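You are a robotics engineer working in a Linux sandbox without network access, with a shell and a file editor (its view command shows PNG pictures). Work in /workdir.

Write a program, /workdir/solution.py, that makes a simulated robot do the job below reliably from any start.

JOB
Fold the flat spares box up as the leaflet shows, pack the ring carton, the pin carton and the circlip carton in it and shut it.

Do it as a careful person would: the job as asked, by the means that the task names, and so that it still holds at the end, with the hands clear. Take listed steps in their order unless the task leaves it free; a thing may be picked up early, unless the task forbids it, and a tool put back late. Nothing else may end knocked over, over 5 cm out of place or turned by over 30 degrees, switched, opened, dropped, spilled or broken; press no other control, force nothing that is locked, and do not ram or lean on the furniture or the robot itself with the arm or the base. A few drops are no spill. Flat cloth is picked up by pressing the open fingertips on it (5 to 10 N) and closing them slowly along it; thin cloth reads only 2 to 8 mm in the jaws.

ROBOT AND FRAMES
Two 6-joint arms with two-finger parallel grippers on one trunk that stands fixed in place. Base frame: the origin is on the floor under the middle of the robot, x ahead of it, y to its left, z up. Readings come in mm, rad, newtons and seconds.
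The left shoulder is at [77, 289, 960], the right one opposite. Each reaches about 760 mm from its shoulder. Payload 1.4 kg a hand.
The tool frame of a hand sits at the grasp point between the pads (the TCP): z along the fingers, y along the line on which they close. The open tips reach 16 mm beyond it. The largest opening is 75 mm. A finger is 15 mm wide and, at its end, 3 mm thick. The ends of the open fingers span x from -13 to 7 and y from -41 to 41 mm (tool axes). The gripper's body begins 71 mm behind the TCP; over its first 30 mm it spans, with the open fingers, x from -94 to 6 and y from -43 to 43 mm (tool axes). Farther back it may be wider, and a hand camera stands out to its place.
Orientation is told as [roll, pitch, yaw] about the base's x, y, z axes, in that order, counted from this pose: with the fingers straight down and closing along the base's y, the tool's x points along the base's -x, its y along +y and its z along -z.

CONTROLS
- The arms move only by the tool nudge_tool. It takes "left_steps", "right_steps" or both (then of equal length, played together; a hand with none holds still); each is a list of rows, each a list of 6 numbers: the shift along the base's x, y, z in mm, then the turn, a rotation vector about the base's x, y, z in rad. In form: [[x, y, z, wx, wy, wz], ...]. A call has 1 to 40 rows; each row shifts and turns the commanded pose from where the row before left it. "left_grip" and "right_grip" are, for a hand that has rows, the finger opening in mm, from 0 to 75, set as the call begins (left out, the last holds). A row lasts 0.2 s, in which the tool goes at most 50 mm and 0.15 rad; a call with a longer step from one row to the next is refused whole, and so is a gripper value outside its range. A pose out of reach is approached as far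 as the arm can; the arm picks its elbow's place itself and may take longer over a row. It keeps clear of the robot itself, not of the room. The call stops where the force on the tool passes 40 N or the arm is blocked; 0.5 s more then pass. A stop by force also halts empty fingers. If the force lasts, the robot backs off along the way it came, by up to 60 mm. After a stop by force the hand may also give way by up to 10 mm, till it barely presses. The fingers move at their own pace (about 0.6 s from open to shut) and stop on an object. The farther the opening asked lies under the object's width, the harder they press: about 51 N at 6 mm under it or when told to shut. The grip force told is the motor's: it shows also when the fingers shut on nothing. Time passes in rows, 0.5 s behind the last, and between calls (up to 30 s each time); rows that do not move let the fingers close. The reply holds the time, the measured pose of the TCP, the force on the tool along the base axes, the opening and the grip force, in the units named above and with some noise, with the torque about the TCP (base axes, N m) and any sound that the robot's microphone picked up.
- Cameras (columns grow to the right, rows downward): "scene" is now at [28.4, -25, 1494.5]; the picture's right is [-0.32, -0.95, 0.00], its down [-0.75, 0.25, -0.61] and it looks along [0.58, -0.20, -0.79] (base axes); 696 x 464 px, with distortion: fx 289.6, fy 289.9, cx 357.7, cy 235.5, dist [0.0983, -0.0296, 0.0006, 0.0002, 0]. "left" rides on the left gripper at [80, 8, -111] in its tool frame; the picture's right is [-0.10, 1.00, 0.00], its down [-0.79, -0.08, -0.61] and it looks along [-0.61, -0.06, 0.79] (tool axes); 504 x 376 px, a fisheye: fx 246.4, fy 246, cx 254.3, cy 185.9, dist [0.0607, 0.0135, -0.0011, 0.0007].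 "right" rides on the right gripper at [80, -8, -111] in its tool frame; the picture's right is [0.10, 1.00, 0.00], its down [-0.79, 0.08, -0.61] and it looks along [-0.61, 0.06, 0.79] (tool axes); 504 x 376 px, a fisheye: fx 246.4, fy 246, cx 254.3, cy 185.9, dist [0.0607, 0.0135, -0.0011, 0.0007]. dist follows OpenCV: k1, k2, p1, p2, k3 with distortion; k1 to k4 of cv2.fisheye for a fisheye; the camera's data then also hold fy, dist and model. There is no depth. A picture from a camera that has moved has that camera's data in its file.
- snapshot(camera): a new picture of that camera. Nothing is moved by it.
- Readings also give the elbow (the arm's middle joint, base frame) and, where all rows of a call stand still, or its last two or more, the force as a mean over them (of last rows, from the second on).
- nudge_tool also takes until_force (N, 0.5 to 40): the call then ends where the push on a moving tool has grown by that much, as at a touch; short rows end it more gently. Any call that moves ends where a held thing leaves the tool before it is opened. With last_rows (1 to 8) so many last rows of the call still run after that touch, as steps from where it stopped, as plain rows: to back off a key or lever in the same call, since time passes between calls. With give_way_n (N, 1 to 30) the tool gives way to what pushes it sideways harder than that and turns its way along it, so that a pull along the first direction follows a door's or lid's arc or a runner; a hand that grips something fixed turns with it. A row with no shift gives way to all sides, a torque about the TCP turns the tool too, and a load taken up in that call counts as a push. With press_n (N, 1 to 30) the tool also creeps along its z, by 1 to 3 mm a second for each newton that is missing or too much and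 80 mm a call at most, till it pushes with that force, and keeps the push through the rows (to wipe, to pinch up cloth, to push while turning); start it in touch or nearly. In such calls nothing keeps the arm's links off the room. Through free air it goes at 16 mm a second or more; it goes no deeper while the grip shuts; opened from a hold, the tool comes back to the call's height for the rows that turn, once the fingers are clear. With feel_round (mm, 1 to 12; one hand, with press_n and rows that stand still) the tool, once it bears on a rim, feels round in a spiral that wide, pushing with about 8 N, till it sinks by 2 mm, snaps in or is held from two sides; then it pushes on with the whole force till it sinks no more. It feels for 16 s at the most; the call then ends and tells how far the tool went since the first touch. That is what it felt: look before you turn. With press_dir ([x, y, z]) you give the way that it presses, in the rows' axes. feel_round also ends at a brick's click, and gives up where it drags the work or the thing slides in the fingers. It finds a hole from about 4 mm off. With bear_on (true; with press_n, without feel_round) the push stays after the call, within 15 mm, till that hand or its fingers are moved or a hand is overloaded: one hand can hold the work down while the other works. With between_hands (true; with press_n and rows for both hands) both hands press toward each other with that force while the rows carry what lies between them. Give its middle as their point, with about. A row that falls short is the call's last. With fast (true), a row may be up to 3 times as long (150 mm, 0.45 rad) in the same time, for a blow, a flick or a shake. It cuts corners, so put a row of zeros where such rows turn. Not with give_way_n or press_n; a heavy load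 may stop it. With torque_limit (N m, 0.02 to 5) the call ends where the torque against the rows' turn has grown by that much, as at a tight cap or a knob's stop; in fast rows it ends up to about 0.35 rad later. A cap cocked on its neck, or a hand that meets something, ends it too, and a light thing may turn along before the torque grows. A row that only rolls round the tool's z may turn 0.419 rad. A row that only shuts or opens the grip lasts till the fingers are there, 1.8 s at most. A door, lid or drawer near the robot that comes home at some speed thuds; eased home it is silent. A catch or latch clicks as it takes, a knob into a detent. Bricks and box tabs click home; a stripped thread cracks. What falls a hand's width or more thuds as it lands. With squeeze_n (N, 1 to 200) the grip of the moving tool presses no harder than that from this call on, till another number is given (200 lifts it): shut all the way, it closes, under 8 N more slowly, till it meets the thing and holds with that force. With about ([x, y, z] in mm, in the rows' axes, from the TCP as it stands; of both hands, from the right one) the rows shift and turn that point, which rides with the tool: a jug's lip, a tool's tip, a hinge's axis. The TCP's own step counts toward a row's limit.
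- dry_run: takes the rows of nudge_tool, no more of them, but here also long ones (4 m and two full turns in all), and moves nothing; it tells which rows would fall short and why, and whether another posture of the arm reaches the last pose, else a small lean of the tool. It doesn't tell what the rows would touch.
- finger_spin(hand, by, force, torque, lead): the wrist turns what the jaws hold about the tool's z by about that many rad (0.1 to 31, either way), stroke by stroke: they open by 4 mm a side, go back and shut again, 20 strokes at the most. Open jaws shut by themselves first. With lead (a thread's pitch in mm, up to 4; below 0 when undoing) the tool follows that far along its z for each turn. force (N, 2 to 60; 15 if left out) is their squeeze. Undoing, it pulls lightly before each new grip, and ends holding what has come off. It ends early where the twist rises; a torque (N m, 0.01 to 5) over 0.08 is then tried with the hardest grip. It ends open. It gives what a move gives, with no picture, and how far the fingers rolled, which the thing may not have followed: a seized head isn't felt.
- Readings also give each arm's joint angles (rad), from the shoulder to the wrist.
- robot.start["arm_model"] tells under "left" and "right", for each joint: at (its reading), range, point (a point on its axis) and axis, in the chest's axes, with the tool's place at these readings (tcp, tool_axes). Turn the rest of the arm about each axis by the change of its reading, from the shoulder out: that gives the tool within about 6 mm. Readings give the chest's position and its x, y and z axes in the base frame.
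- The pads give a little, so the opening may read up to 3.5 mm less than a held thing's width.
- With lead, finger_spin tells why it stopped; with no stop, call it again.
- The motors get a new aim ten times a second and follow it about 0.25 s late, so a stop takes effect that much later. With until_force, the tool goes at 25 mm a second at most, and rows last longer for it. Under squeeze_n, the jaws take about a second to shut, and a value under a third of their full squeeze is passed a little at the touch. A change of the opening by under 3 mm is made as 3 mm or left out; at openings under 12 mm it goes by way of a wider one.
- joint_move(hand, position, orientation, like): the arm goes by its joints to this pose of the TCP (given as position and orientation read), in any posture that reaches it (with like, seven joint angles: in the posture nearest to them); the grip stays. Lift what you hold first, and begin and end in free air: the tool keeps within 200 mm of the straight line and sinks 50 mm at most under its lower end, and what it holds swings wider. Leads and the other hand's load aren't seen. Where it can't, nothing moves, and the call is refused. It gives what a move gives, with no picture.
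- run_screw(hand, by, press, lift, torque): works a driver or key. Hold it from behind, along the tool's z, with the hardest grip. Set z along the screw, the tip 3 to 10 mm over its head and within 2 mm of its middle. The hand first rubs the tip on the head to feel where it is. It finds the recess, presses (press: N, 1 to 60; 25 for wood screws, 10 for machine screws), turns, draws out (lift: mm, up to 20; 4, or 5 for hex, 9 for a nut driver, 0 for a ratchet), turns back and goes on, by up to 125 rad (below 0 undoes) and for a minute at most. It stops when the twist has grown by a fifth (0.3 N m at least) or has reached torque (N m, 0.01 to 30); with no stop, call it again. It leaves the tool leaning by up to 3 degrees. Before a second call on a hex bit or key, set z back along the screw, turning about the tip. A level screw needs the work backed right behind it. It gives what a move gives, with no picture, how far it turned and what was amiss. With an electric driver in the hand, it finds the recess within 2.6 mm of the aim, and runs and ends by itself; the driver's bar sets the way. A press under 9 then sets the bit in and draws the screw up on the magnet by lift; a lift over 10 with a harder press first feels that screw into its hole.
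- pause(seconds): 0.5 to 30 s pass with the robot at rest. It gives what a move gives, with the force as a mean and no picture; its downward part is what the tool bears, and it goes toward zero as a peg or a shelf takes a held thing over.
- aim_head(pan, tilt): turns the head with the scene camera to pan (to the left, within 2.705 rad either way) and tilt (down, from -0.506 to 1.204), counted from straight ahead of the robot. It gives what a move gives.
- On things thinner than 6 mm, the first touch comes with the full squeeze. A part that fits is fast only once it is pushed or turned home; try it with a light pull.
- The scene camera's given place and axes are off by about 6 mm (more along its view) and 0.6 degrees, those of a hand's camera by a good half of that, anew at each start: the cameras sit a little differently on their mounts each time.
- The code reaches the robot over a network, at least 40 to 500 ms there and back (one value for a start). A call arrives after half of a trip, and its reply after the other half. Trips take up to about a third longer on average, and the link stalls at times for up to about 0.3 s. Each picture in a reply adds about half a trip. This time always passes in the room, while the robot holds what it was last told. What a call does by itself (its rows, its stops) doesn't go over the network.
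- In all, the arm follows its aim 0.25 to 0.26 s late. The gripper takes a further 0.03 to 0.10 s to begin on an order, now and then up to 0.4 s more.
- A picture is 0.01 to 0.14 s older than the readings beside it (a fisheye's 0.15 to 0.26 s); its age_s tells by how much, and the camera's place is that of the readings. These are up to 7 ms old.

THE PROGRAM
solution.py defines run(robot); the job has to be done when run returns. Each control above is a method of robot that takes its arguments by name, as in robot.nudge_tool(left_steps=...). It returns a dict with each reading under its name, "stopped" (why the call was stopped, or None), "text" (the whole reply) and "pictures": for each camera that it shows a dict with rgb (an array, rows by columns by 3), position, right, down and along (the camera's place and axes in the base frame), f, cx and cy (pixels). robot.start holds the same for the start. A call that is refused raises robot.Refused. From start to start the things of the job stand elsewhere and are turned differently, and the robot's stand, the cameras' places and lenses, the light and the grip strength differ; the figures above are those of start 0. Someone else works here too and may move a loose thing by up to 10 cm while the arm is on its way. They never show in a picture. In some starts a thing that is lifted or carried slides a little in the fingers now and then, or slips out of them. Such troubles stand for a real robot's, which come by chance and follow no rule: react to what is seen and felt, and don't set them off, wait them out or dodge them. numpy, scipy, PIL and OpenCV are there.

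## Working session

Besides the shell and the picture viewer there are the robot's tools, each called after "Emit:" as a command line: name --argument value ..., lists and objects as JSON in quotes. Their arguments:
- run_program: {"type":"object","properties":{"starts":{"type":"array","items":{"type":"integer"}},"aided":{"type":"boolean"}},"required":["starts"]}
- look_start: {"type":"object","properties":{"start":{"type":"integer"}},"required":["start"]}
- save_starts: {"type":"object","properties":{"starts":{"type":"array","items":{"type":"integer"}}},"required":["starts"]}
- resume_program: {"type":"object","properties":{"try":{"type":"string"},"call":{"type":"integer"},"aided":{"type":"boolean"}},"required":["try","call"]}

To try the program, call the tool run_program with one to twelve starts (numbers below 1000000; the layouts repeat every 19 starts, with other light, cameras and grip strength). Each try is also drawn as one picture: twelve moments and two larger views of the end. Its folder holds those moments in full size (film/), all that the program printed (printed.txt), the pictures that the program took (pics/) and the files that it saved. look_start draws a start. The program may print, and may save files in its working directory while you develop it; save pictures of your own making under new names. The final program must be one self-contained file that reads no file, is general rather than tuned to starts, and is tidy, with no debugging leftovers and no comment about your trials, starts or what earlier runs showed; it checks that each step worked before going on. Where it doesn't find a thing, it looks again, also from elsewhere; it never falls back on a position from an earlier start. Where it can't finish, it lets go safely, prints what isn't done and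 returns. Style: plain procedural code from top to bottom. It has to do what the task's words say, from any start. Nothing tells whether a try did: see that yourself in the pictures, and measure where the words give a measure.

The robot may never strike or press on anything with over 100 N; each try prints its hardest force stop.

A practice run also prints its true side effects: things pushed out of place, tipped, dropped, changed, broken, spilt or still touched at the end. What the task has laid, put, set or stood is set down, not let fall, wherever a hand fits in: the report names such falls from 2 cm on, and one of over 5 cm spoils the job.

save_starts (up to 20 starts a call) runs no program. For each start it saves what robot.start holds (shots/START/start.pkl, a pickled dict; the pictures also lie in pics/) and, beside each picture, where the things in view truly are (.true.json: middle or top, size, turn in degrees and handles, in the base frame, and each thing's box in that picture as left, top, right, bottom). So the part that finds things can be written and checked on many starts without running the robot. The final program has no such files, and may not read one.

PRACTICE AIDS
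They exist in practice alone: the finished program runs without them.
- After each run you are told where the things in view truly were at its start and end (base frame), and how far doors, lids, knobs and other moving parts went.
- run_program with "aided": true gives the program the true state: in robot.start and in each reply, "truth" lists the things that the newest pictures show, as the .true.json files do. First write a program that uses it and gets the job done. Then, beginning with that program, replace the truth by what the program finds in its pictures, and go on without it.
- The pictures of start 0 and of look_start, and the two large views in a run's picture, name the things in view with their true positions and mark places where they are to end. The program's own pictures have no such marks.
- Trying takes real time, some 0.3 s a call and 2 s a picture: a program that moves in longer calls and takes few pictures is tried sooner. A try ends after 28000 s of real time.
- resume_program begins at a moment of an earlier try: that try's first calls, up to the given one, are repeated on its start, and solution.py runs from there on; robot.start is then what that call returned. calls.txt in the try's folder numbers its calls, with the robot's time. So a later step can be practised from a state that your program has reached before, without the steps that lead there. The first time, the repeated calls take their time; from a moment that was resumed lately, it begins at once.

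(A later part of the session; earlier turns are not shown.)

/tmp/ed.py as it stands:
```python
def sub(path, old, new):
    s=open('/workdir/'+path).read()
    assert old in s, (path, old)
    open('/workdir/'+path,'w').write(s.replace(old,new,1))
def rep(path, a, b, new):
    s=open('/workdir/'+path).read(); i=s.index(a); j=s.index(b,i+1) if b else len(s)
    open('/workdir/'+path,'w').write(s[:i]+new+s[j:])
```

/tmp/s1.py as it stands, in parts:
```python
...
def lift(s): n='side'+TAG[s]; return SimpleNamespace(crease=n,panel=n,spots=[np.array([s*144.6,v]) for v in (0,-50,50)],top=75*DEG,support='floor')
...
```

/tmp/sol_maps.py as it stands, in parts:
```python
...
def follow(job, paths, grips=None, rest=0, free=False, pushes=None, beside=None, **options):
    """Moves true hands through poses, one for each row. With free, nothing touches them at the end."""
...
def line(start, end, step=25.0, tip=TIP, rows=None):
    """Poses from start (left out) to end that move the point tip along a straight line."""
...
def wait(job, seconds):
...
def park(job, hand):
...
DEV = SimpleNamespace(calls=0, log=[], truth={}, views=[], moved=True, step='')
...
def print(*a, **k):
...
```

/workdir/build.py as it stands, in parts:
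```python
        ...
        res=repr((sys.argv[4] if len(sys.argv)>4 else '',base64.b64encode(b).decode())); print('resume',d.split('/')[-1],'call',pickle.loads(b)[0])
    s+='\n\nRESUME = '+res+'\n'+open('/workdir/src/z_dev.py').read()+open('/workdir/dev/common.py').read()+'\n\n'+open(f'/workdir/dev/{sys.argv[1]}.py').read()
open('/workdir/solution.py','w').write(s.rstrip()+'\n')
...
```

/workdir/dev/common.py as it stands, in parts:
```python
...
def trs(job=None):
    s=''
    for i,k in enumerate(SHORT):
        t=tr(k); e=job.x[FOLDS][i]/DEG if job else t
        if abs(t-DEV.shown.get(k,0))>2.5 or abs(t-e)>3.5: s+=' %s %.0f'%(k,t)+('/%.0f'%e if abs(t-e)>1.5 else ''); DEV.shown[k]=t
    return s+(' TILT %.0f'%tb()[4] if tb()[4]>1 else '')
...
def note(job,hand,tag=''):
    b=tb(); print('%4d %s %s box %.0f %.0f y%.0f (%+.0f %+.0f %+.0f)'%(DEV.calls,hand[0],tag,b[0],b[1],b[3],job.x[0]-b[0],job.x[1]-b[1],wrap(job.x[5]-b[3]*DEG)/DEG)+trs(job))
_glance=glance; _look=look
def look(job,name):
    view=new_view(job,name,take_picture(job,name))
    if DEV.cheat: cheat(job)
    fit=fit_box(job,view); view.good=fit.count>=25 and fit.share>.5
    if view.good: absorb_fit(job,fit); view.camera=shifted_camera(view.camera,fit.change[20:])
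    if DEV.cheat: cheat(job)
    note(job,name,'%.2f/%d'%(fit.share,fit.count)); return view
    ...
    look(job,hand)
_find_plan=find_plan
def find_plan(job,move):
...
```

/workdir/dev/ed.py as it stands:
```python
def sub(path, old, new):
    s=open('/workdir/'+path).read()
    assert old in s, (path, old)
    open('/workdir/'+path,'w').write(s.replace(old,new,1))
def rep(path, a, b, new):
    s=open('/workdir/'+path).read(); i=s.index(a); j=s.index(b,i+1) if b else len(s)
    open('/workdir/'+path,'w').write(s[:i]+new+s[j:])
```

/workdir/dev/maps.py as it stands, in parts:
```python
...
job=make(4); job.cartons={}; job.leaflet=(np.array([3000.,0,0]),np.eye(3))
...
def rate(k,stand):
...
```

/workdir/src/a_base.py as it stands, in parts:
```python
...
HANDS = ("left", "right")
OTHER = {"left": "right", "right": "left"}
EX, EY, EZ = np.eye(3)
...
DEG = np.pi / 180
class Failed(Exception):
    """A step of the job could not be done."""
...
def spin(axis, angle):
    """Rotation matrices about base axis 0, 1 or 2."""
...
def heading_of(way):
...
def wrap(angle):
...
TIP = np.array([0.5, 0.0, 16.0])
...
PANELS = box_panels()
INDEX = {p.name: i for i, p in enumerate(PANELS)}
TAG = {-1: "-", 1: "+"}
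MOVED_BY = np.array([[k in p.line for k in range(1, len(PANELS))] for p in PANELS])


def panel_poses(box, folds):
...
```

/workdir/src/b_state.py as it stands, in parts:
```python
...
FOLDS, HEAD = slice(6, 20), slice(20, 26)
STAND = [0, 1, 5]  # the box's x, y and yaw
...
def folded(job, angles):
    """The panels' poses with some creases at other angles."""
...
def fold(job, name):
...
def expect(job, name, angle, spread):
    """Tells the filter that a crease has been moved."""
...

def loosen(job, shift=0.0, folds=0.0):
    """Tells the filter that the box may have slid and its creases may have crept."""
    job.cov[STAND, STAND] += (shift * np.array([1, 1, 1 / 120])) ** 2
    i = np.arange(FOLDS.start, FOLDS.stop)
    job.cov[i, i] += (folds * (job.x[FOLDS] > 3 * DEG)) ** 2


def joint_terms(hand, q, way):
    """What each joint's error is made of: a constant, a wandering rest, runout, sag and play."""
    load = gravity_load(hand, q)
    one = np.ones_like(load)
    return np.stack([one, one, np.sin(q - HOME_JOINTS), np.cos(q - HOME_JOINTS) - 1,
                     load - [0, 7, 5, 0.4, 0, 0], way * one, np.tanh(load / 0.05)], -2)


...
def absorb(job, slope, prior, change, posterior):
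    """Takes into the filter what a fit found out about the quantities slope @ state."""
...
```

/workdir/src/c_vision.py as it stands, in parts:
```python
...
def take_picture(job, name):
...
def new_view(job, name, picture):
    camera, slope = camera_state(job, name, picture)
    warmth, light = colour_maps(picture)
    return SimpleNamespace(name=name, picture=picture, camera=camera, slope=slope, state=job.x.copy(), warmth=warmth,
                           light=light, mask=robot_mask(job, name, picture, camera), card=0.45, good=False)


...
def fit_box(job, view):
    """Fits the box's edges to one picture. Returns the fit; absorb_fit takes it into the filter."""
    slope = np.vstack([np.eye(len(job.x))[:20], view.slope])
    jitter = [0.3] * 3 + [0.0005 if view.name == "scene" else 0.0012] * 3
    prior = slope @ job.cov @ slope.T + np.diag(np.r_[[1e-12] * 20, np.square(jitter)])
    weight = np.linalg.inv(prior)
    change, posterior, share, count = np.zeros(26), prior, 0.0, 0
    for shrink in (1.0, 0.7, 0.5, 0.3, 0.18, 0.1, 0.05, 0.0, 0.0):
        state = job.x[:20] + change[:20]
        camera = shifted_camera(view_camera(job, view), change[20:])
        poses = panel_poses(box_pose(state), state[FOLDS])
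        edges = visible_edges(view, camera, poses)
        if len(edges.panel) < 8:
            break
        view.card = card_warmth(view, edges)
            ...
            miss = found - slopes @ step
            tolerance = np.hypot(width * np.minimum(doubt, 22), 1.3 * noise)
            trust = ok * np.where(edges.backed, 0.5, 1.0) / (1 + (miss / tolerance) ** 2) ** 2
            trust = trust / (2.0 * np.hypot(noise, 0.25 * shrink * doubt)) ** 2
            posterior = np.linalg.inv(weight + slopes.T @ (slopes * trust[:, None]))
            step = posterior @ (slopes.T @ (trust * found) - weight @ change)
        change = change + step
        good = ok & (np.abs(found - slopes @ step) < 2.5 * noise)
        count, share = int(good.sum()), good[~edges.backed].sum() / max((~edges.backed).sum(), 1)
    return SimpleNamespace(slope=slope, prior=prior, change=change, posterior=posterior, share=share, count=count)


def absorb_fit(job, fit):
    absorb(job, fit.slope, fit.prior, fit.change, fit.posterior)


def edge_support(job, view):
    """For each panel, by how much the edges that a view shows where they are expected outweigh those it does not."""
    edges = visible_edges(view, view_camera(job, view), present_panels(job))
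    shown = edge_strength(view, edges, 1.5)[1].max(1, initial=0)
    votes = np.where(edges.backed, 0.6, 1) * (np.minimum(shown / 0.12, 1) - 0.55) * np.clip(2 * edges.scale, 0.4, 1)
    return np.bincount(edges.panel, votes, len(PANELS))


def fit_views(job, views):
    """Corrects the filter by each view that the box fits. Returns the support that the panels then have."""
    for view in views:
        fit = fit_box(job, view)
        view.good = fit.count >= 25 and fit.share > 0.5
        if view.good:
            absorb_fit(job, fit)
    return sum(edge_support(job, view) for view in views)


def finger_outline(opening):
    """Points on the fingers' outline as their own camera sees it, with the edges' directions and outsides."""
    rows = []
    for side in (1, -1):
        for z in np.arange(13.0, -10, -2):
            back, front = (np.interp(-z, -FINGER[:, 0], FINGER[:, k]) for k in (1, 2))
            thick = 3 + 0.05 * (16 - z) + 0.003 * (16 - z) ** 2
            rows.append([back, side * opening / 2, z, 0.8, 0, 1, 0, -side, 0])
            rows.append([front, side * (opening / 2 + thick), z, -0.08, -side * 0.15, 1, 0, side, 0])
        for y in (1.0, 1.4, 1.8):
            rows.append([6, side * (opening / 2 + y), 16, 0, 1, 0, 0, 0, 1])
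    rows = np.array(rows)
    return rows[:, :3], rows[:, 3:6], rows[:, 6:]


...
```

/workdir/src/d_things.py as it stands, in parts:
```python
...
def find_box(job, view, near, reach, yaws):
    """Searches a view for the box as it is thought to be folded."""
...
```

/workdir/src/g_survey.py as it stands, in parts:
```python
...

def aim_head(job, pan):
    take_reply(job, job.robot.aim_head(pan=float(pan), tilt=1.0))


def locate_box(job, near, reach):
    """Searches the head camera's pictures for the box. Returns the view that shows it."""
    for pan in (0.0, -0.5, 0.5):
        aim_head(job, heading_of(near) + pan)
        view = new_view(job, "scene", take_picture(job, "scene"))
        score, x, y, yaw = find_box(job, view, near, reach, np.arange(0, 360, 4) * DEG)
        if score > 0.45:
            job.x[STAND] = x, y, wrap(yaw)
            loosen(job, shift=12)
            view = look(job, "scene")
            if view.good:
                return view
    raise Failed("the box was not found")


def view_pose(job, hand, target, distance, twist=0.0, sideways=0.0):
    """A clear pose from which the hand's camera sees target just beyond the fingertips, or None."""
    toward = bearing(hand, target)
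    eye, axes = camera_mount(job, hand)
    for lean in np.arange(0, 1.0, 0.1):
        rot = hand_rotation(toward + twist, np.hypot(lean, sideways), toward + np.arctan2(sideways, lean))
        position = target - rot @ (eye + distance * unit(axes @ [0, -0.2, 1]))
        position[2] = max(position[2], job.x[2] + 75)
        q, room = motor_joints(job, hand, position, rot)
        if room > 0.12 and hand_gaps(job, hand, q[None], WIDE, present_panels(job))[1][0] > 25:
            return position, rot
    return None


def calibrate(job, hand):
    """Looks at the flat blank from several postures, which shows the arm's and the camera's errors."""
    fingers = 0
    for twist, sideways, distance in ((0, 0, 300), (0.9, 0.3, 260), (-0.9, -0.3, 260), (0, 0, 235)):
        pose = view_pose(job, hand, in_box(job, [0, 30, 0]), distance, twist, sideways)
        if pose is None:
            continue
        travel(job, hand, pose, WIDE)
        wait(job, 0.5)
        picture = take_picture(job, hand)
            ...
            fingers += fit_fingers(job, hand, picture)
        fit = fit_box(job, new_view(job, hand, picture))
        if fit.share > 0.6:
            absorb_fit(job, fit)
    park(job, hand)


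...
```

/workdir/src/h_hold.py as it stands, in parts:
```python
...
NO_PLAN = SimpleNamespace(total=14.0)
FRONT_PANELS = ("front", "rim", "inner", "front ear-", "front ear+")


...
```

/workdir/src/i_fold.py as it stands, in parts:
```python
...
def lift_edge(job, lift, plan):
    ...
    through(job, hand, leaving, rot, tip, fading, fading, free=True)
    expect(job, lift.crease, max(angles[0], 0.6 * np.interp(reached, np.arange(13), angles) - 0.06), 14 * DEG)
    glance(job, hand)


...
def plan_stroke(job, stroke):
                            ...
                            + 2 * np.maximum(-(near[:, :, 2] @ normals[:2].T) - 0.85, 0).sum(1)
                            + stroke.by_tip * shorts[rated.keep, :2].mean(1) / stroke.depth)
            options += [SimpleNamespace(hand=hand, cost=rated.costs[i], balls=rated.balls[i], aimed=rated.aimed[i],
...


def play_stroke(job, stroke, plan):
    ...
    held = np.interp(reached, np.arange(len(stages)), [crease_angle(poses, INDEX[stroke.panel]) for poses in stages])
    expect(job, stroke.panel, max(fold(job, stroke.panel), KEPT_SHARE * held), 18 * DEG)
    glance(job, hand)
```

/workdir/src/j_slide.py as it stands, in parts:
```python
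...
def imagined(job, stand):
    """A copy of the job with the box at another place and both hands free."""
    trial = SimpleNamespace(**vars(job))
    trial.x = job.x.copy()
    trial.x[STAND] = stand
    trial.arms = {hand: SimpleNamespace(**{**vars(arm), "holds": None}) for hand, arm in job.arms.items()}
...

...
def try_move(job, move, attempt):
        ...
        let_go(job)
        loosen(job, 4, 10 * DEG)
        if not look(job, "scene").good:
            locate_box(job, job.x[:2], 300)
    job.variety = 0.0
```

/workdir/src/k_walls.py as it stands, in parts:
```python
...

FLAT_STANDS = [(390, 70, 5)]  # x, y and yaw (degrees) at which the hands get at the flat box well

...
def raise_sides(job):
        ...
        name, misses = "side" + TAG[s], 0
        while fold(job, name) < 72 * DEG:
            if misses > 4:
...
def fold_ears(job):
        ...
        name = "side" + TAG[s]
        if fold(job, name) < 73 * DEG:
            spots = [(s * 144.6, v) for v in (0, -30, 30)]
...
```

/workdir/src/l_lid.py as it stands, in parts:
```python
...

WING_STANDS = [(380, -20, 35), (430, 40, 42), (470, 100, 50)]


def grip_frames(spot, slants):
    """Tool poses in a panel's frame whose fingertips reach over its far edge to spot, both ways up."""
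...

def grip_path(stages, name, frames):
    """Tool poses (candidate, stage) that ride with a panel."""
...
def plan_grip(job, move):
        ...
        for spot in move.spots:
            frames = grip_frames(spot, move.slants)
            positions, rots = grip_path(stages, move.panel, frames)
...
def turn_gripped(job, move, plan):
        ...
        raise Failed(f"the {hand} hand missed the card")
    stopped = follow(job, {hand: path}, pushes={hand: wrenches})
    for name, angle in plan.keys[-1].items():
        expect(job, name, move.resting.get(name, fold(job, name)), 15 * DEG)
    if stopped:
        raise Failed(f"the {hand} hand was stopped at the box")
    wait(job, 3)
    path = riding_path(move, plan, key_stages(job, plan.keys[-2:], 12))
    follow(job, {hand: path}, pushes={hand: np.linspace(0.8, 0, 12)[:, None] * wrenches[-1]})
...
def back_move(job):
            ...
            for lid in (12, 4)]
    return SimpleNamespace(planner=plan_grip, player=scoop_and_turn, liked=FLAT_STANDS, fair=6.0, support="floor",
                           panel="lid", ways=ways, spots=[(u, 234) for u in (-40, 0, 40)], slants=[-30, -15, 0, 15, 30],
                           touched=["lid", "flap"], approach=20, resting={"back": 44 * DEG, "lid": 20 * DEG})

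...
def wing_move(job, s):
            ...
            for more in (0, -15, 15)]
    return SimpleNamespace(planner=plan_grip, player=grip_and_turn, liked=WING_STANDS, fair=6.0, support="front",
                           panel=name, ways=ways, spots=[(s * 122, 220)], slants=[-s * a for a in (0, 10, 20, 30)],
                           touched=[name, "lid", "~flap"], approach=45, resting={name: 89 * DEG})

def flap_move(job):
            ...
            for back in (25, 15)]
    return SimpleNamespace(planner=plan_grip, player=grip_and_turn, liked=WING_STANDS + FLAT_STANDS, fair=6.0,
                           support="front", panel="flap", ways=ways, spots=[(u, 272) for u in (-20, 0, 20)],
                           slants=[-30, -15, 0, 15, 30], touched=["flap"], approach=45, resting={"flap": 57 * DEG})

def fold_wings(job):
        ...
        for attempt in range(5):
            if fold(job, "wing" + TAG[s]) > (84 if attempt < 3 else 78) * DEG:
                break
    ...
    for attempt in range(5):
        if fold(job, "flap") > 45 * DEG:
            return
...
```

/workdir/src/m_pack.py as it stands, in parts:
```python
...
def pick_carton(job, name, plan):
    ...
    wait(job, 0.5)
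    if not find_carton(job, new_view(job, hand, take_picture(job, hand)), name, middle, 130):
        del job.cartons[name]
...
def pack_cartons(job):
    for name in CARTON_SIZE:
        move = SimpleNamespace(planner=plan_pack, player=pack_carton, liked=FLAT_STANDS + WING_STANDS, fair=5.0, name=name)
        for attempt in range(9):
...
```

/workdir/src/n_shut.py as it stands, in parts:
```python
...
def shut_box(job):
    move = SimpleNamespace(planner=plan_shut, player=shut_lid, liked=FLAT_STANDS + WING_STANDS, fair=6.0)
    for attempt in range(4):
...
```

```bash
cd /workdir; cat > /tmp/e1.py <<'E'
exec(open('/workdir/dev/ed.py').read())
rep('src/b_state.py','def loosen(','def joint_terms','''def crease_spreads(job):
    return np.sqrt(np.diag(job.cov)[FOLDS])


def doubt(job, creases, spread):
    """Tells the filter that creases (panel indices) may have given, but for those that the tabs have locked."""
    i = [FOLDS.start + k - 1 for k in creases if not (job.locked and PANELS[k].name in LOCKED_PANELS)]
    job.cov[i, i] += spread ** 2


def loosen(job, shift=0.0, folds=0.0):
    """Tells the filter that the box may have slid and its bent creases may have crept."""
    job.cov[STAND, STAND] += (shift * np.array([1, 1, 1 / 120])) ** 2
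    doubt(job, 1 + np.flatnonzero(np.abs(job.x[FOLDS]) > 3 * DEG), folds)


def twin(job):
    """A copy of the job whose filter may be changed freely."""
    return SimpleNamespace(**{**vars(job), "x": job.x.copy(), "cov": job.cov.copy()})


''')
sub('src/a_base.py','TAG = {-1: "-", 1: "+"}\n','''TAG = {-1: "-", 1: "+"}
FRONT_PANELS = ("front", "rim", "inner", "front ear-", "front ear+")
LOCKED_PANELS = FRONT_PANELS + ("side-", "side+")
''')
sub('src/h_hold.py','FRONT_PANELS = ("front", "rim", "inner", "front ear-", "front ear+")\n','')
sub('src/c_vision.py','card=0.45, good=False)','card=0.45, fit=None)')
sub('src/c_vision.py','''    change, posterior, share, count = np.zeros(26), prior, 0.0, 0''','''    change, posterior, shown, sought, count = np.zeros(26), prior, 0, 0, 0''')
sub('src/c_vision.py','''        count, share = int(good.sum()), good[~edges.backed].sum() / max((~edges.backed).sum(), 1)
    return SimpleNamespace(slope=slope, prior=prior, change=change, posterior=posterior, share=share, count=count)


def absorb_fit(job, fit):
    absorb(job, fit.slope, fit.prior, fit.change, fit.posterior)
''','''        count, shown, sought = good.sum(), good[~edges.backed].sum(), (~edges.backed).sum()
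    view.fit = SimpleNamespace(count=count, shown=shown, sought=sought)
    if count >= 25 and shown > 0.5 * sought:
        absorb(job, slope, prior, change, posterior)


def fit_share(views):
    """The share of the box's outline that fitted views show, which is low too if they show little of it."""
    return sum(view.fit.shown for view in views) / max(sum(view.fit.sought for view in views), 25)
''')
sub('src/c_vision.py','''Fits the box's edges to one picture. Returns the fit; absorb_fit takes it into the filter.''','''Fits the box's edges to one picture, and corrects the filter if enough of them are found.''')
s=open('/workdir/src/c_vision.py').read().replace('doubt','leeway'); open('/workdir/src/c_vision.py','w').write(s)
rep('src/c_vision.py','def fit_views(','def finger_outline(','''def fit_views(job, views):
    """Fits the box to several views. Returns the support that its edges then have."""
    for view in views:
        fit_box(job, view)
    return sum(edge_support(job, view) for view in views)


def read_creases(job, views):
    """Fits the box to several views, trying each crease that is in doubt from all its angles."""
    spreads = crease_spreads(job)
    for k in np.flatnonzero(spreads > 9 * DEG):
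        name, found = PANELS[k + 1].name, []
        for angle in (fold(job, name), *np.arange(-12, 121, 12) * DEG):
            trial = twin(job)
            expect(trial, name, angle, 7 * DEG)
            support = fit_views(trial, views)
            surprise = 3 * np.log1p(((fold(trial, name) - fold(job, name)) / spreads[k]) ** 2 / 2)
            found.append((support - surprise, fold(trial, name), crease_spreads(trial)[k]))
        _, angle, spread = max(found)
        expect(job, name, angle, 5 * DEG if spread < 5 * DEG else spreads[k])
    fit_views(job, views)


''')
sub('src/c_vision.py','''For each panel, by how much the edges that''','''By how much the edges that''')
sub('src/c_vision.py','''    votes = np.where(edges.backed, 0.6, 1) * (np.minimum(shown / 0.12, 1) - 0.55) * np.clip(2 * edges.scale, 0.4, 1)
    return np.bincount(edges.panel, votes, len(PANELS))''','''    return np.where(edges.backed, 0.6, 1) * np.clip(2 * edges.scale, 0.4, 1) @ (np.minimum(shown / 0.12, 1) - 0.55)''')
rep('src/g_survey.py','def look(','def aim_head','''def take_view(job, name):
    return new_view(job, name, take_picture(job, name))


def look(job, name):
    """Takes a picture and corrects the filter by the box's edges in it."""
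    view = take_view(job, name)
    fit_box(job, view)
    return view


def glance(job, hand):
    """Checks the box with a hand's camera, and with the other cameras too if anything is in doubt."""
    loosen(job, 1.0, 0.5 * DEG)
    views, trial = [take_view(job, hand)], twin(job)
    fit_box(trial, views[0])
    if crease_spreads(job).max() > 6 * DEG or fit_share(views) < 0.75:
        views, trial = views + [take_view(job, name) for name in (OTHER[hand], "scene")], twin(job)
        read_creases(trial, views)
    if fit_share(views) < 0.65:
        raise Failed("the box does not look as it should")
    job.x, job.cov = trial.x, trial.cov


''')
rep('src/g_survey.py','def locate_box(','def view_pose','''def locate_box(job, near, reach):
    """Searches the head camera's pictures for the box. Returns the view that shows it."""
    for pan in (0.0, -0.5, 0.5):
        aim_head(job, heading_of(near) + pan)
        view, trial = take_view(job, "scene"), twin(job)
        score, x, y, yaw = find_box(job, view, near, reach, np.arange(0, 360, 4) * DEG)
        trial.x[STAND] = x, y, wrap(yaw)
        loosen(trial, shift=12)
        read_creases(trial, [view])
        if score > 0.4 and fit_share([view]) > 0.65:
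            job.x, job.cov = trial.x, trial.cov
            return view
    raise Failed("the box was not found")


def look_again(job):
    """With the hands parked, finds where the box is and how it is folded."""
    loosen(job, 4, 5 * DEG)
    aim_head(job, heading_of(job.x))
    views, trial = [take_view(job, name) for name in ("scene", *HANDS)], twin(job)
    read_creases(trial, views)
    if fit_share(views[:1]) > 0.85:
        job.x, job.cov = trial.x, trial.cov
    else:
        locate_box(job, job.x[:2], 300)
        read_creases(job, views)


''')
sub('src/g_survey.py','''        fit = fit_box(job, new_view(job, hand, picture))
        if fit.share > 0.6:
            absorb_fit(job, fit)
''','''        view, trial = new_view(job, hand, picture), twin(job)
        fit_box(trial, view)
        if fit_share([view]) > 0.7:
            job.x, job.cov = trial.x, trial.cov
        else:
            park(job, hand)
            look_again(job)
''')
sub('src/j_slide.py','''    trial = SimpleNamespace(**vars(job))
    trial.x = job.x.copy()
''','''    trial = twin(job)
''')
sub('src/j_slide.py','''        loosen(job, 4, 10 * DEG)
        if not look(job, "scene").good:
            locate_box(job, job.x[:2], 300)
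''','''        doubt(job, PANELS[INDEX[move.panel]].line, 20 * DEG)
        look_again(job)
''')
sub('src/m_pack.py','fair=5.0, name=name)','fair=4.0,\n                               panel="lid", name=name)')
sub('src/m_pack.py','new_view(job, hand, take_picture(job, hand))','take_view(job, hand)')
sub('src/n_shut.py','fair=6.0)','fair=3.5, panel="flap")')
sub('src/i_fold.py','''18 * DEG)
    glance(job, hand)''','''18 * DEG)
    doubt(job, PANELS[INDEX[stroke.panel]].line[:-1], 7 * DEG)
    glance(job, hand)''')
sub('src/i_fold.py','''14 * DEG)
    glance(job, hand)''','''14 * DEG)
    doubt(job, set(PANELS[INDEX[lift.panel]].line) - {INDEX[lift.crease]}, 2 * DEG)
    glance(job, hand)''')
sub('src/i_fold.py','''                            + stroke.by_tip * shorts[rated.keep, :2].mean(1) / stroke.depth)''','''                            + stroke.by_tip * (shorts[rated.keep, :2].mean(1) / stroke.depth
                                               + 3.3 * np.maximum(-(near[:, :, 2] @ normals[0]) - 0.25, 0)))''')
s=open('/workdir/src/k_walls.py').read().replace('fair=5.0','fair=3.5').replace('FLAT_STANDS = [(390, 70, 5)]','FLAT_STANDS = [(420, 50, 0)]').replace('< 72 * DEG','< 70 * DEG').replace('< 73 * DEG','< 72 * DEG'); open('/workdir/src/k_walls.py','w').write(s)
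rep('src/l_lid.py','def grip_frames','def grip_path','''def grip_frames(spot, grips):
    """Tool poses in a panel's frame whose fingertips reach over its far edge to spot.

    Each grip is a slant (degrees) and the sign of the tool's y along the panel's normal.
    """
    ways = [(-spin(2, slant * DEG) @ EY, up * EZ) for slant, up in grips]
    rots = np.array([np.column_stack([np.cross(up, way), up, way]) for way, up in ways])
    return np.array([*spot, 0]) - rots @ TIP, rots


''')
sub('src/l_lid.py','grip_frames(spot, move.slants)','grip_frames(spot, move.grips)')
sub('src/l_lid.py','''    stopped = follow(job, {hand: path}, pushes={hand: wrenches})
    for name, angle in plan.keys[-1].items():
        expect(job, name, move.resting.get(name, fold(job, name)), 15 * DEG)
    if stopped:
        raise Failed(f"the {hand} hand was stopped at the box")
    wait(job, 3)
''','''    if follow(job, {hand: path}, pushes={hand: wrenches}) or job.arms[hand].opening < 0.7:
        raise Failed(f"the {hand} hand lost the card")
    for name, (angle, spread) in move.resting.items():
        expect(job, name, angle * DEG, spread * DEG)
    wait(job, 3)
''')
sub('src/l_lid.py','''slants=[-30, -15, 0, 15, 30],
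                           touched=["lid", "flap"], approach=20, resting={"back": 44 * DEG, "lid": 20 * DEG})''','''grips=ANY_GRIP,
                           touched=["lid", "flap"], approach=20, resting={"back": (44, 12), "lid": (17, 12)})''')
sub('src/l_lid.py','''    return SimpleNamespace(planner=plan_grip, player=grip_and_turn, liked=WING_STANDS, fair=6.0, support="front",
                           panel=name, ways=ways, spots=[(s * 122, 220)], slants=[-s * a for a in (0, 10, 20, 30)],
                           touched=[name, "lid", "~flap"], approach=45, resting={name: 89 * DEG})''','''    resting = {name: (89, 3), "back": (back, 12), "lid": (fold(job, "lid") / DEG, 6), "flap": (-8, 7)}
    return SimpleNamespace(planner=plan_grip, player=grip_and_turn, liked=WING_STANDS, fair=3.5, support="front",
                           panel=name, ways=ways, spots=[(s * 122, 220)], grips=[(-s * a, -s) for a in (0, 10, 20, 30)],
                           touched=[name, "lid", "~flap"], approach=45, resting=resting)''')
sub('src/l_lid.py','''                           slants=[-30, -15, 0, 15, 30], touched=["flap"], approach=45, resting={"flap": 57 * DEG})''','''                           grips=ANY_GRIP, touched=["flap"], approach=45,
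                           resting={"flap": (57, 4), "back": (20, 14), "lid": (13, 7)})''')
sub('src/l_lid.py','liked=WING_STANDS + FLAT_STANDS, fair=6.0','liked=WING_STANDS + FLAT_STANDS, fair=4.0')
sub('src/l_lid.py','liked=FLAT_STANDS, fair=6.0','liked=FLAT_STANDS, fair=4.0')
sub('src/l_lid.py','(470, 100, 50)]\n','(470, 100, 50)]\nANY_GRIP = [(slant, up) for slant in (-30, -15, 0, 15, 30) for up in (1, -1)]\n')
sub('src/l_lid.py','(84 if attempt < 3 else 78)','(81 if attempt < 3 else 76)')
sub('src/l_lid.py','> 45 * DEG','> 43 * DEG')
rep('dev/common.py','_glance=glance; _look=look','_find_plan=find_plan','''_glance=glance; _look_again=look_again; _read=read_creases; _fit_share=fit_share
def fit_share(views):
    DEV.share=' '.join('%d/%d'%(v.fit.shown,v.fit.sought) for v in views); return _fit_share(views)
def glance(job,hand):
    try: _glance(job,hand)
    finally: note(job,hand,DEV.share)
def look_again(job):
    try: _look_again(job)
    finally: note(job,'A',DEV.share)
''')
sub('dev/common.py',"if abs(t-DEV.shown.get(k,0))>2.5 or abs(t-e)>3.5: s+=' %s %.0f'%(k,t)+('/%.0f'%e if abs(t-e)>1.5 else ''); DEV.shown[k]=t","if abs(t-DEV.shown.get(k,0))>2.5 or abs(t-e)>6: s+=' %s %.0f'%(k,t)+('/%.0f'%e if abs(t-e)>2.5 else '')+('MISS' if abs(t-e)>12 else ''); DEV.shown[k]=t")
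E
python3 /tmp/e1.py; ./build.py all; cat > /tmp/m2.py <<'E'
exec(open('/workdir/dev/maps.py').read())
names=[m[0] for m in moves]; ks=[names.index(n) for n in ('wingM','wingP','flap')]
for yaw in (0,15,30,45,60):
    print('yaw',yaw)
    for x in (340,380,420,460,500):
        print(' x',x,' | '.join(' '.join('%2.0f'%rate(k,np.array([x,y,yaw])).total for k in ks) for y in (-60,-20,20,60,100,140,180)),flush=True)
E
time python3 /tmp/m2.py
```

```text
yaw 0
 x 340 14 14  1 | 14 14  1 | 14 14  1 | 14 14  1 | 14 14  1 | 14 14  1 | 14 14  1
 x 380 14 14  1 | 14 14  1 | 14 14  1 | 14 14  1 | 14 14  1 | 14 14  1 | 14 14  1
 x 420 14 14  1 | 14 14  1 | 14 14  1 | 14 14  1 | 14 14  1 | 14 14  1 | 14 14  1
 x 460 14 14  1 | 14 14  1 | 14 14  1 | 14 14  1 | 14 14  1 | 14 14  1 | 14 14  1
 x 500 14 14  1 | 14 14  1 | 14 14  1 | 14 14  1 | 14 14  1 | 14 14  1 | 14 14  1
yaw 15
 x 340 14  1  2 | 14  1  1 | 14  2  1 | 14 14  1 | 14 14  1 | 14 14  1 | 14 14  1
 x 380  1  1  1 |  2  1  1 |  8  3  1 | 14  8  1 | 14 14  1 | 14 14  1 | 14 14  1
 x 420  1  2  1 |  1 14  1 | 14 14  1 | 14 14  1 | 14 14  1 | 14 14  1 | 14 14  1
 x 460  1  8  1 |  2 14  1 |  8 14  1 | 14 14  1 | 14 14  1 | 14 14  1 | 14 14  1
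 x 500  1 14  1 |  2 14  1 | 14 14  1 | 14 14  1 | 14 14  1 | 14 14  1 | 14 14  1
yaw 30
 x 340 14  1  3 | 14  1  1 | 14  1  1 | 14  1  1 | 14  1  1 | 14  2  1 | 14 14  1
 x 380 14  1  4 | 14  1  1 | 14  1  1 | 14  1  1 | 14  1  1 | 14  1  1 | 14 14  1
 x 420  1  1  3 |  1  1  1 |  1  1  1 |  1  1  1 |  1  1  1 |  2  2  1 | 14 14  1
 x 460  1  1 14 |  1  1  1 |  1  1  1 |  1  1  1 |  1  2  1 | 13 14  1 | 14 14  1
 x 500  1  1 14 |  1  1  2 |  1  1  1 |  1  6  1 |  1 14  1 |  4 14  1 | 14 14  1
yaw 45
 x 340 14  1  3 | 14  1  2 | 14  1  2 | 14  1  2 | 14  1  2 | 14  1  3 | 14  1  5
 x 380 14  1  8 | 14  1  2 | 14  1  1 | 14  1  1 | 14  1  1 | 14  1  1 | 14  1  1
 x 420  1  1 14 |  1  1 12 |  1  1  2 |  1  1  1 |  1  1  1 |  1  1  1 |  1  1  1
 x 460  1  1 14 |  1  1 14 |  1  1  2 |  1  1  1 |  1  1  1 |  1  1  1 |  1  1  1
 x 500  1  1 14 |  1  1 14 |  1  1 14 |  1  1  2 |  1  1  1 |  1  1  1 |  1  1  1
yaw 60
 x 340 14  1 14 | 14  1 14 | 14  1 14 | 14  1 14 | 14  1 14 | 14  1 14 | 14  1 14
 x 380 14  1 14 | 14  1 14 | 14  1 14 | 14  1 14 | 14  1 14 | 14  1 14 | 14  1 14
 x 420 14  1  2 |  2  1  2 |  1  1  1 |  1  1  1 |  1  1  1 |  1  1  1 |  1  1  1
 x 460 14  1 14 |  2  1 14 |  1  1 11 |  1  1  2 |  1  1  2 |  1  1  1 |  1  1  1
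 x 500 14  1 14 |  6  1 14 |  1  1 14 |  1  1 14 |  1  1  4 |  1  1  2 |  1  1  1
real	0m29.064s
user	0m28.372s
sys	0m0.073s
```

```bash
cd /workdir; sed -i 's/^WING_STANDS = .*/WING_STANDS = [(435, 45, 32), (440, 110, 45)]/' src/l_lid.py; ./build.py all
```

```text
(no output)
```

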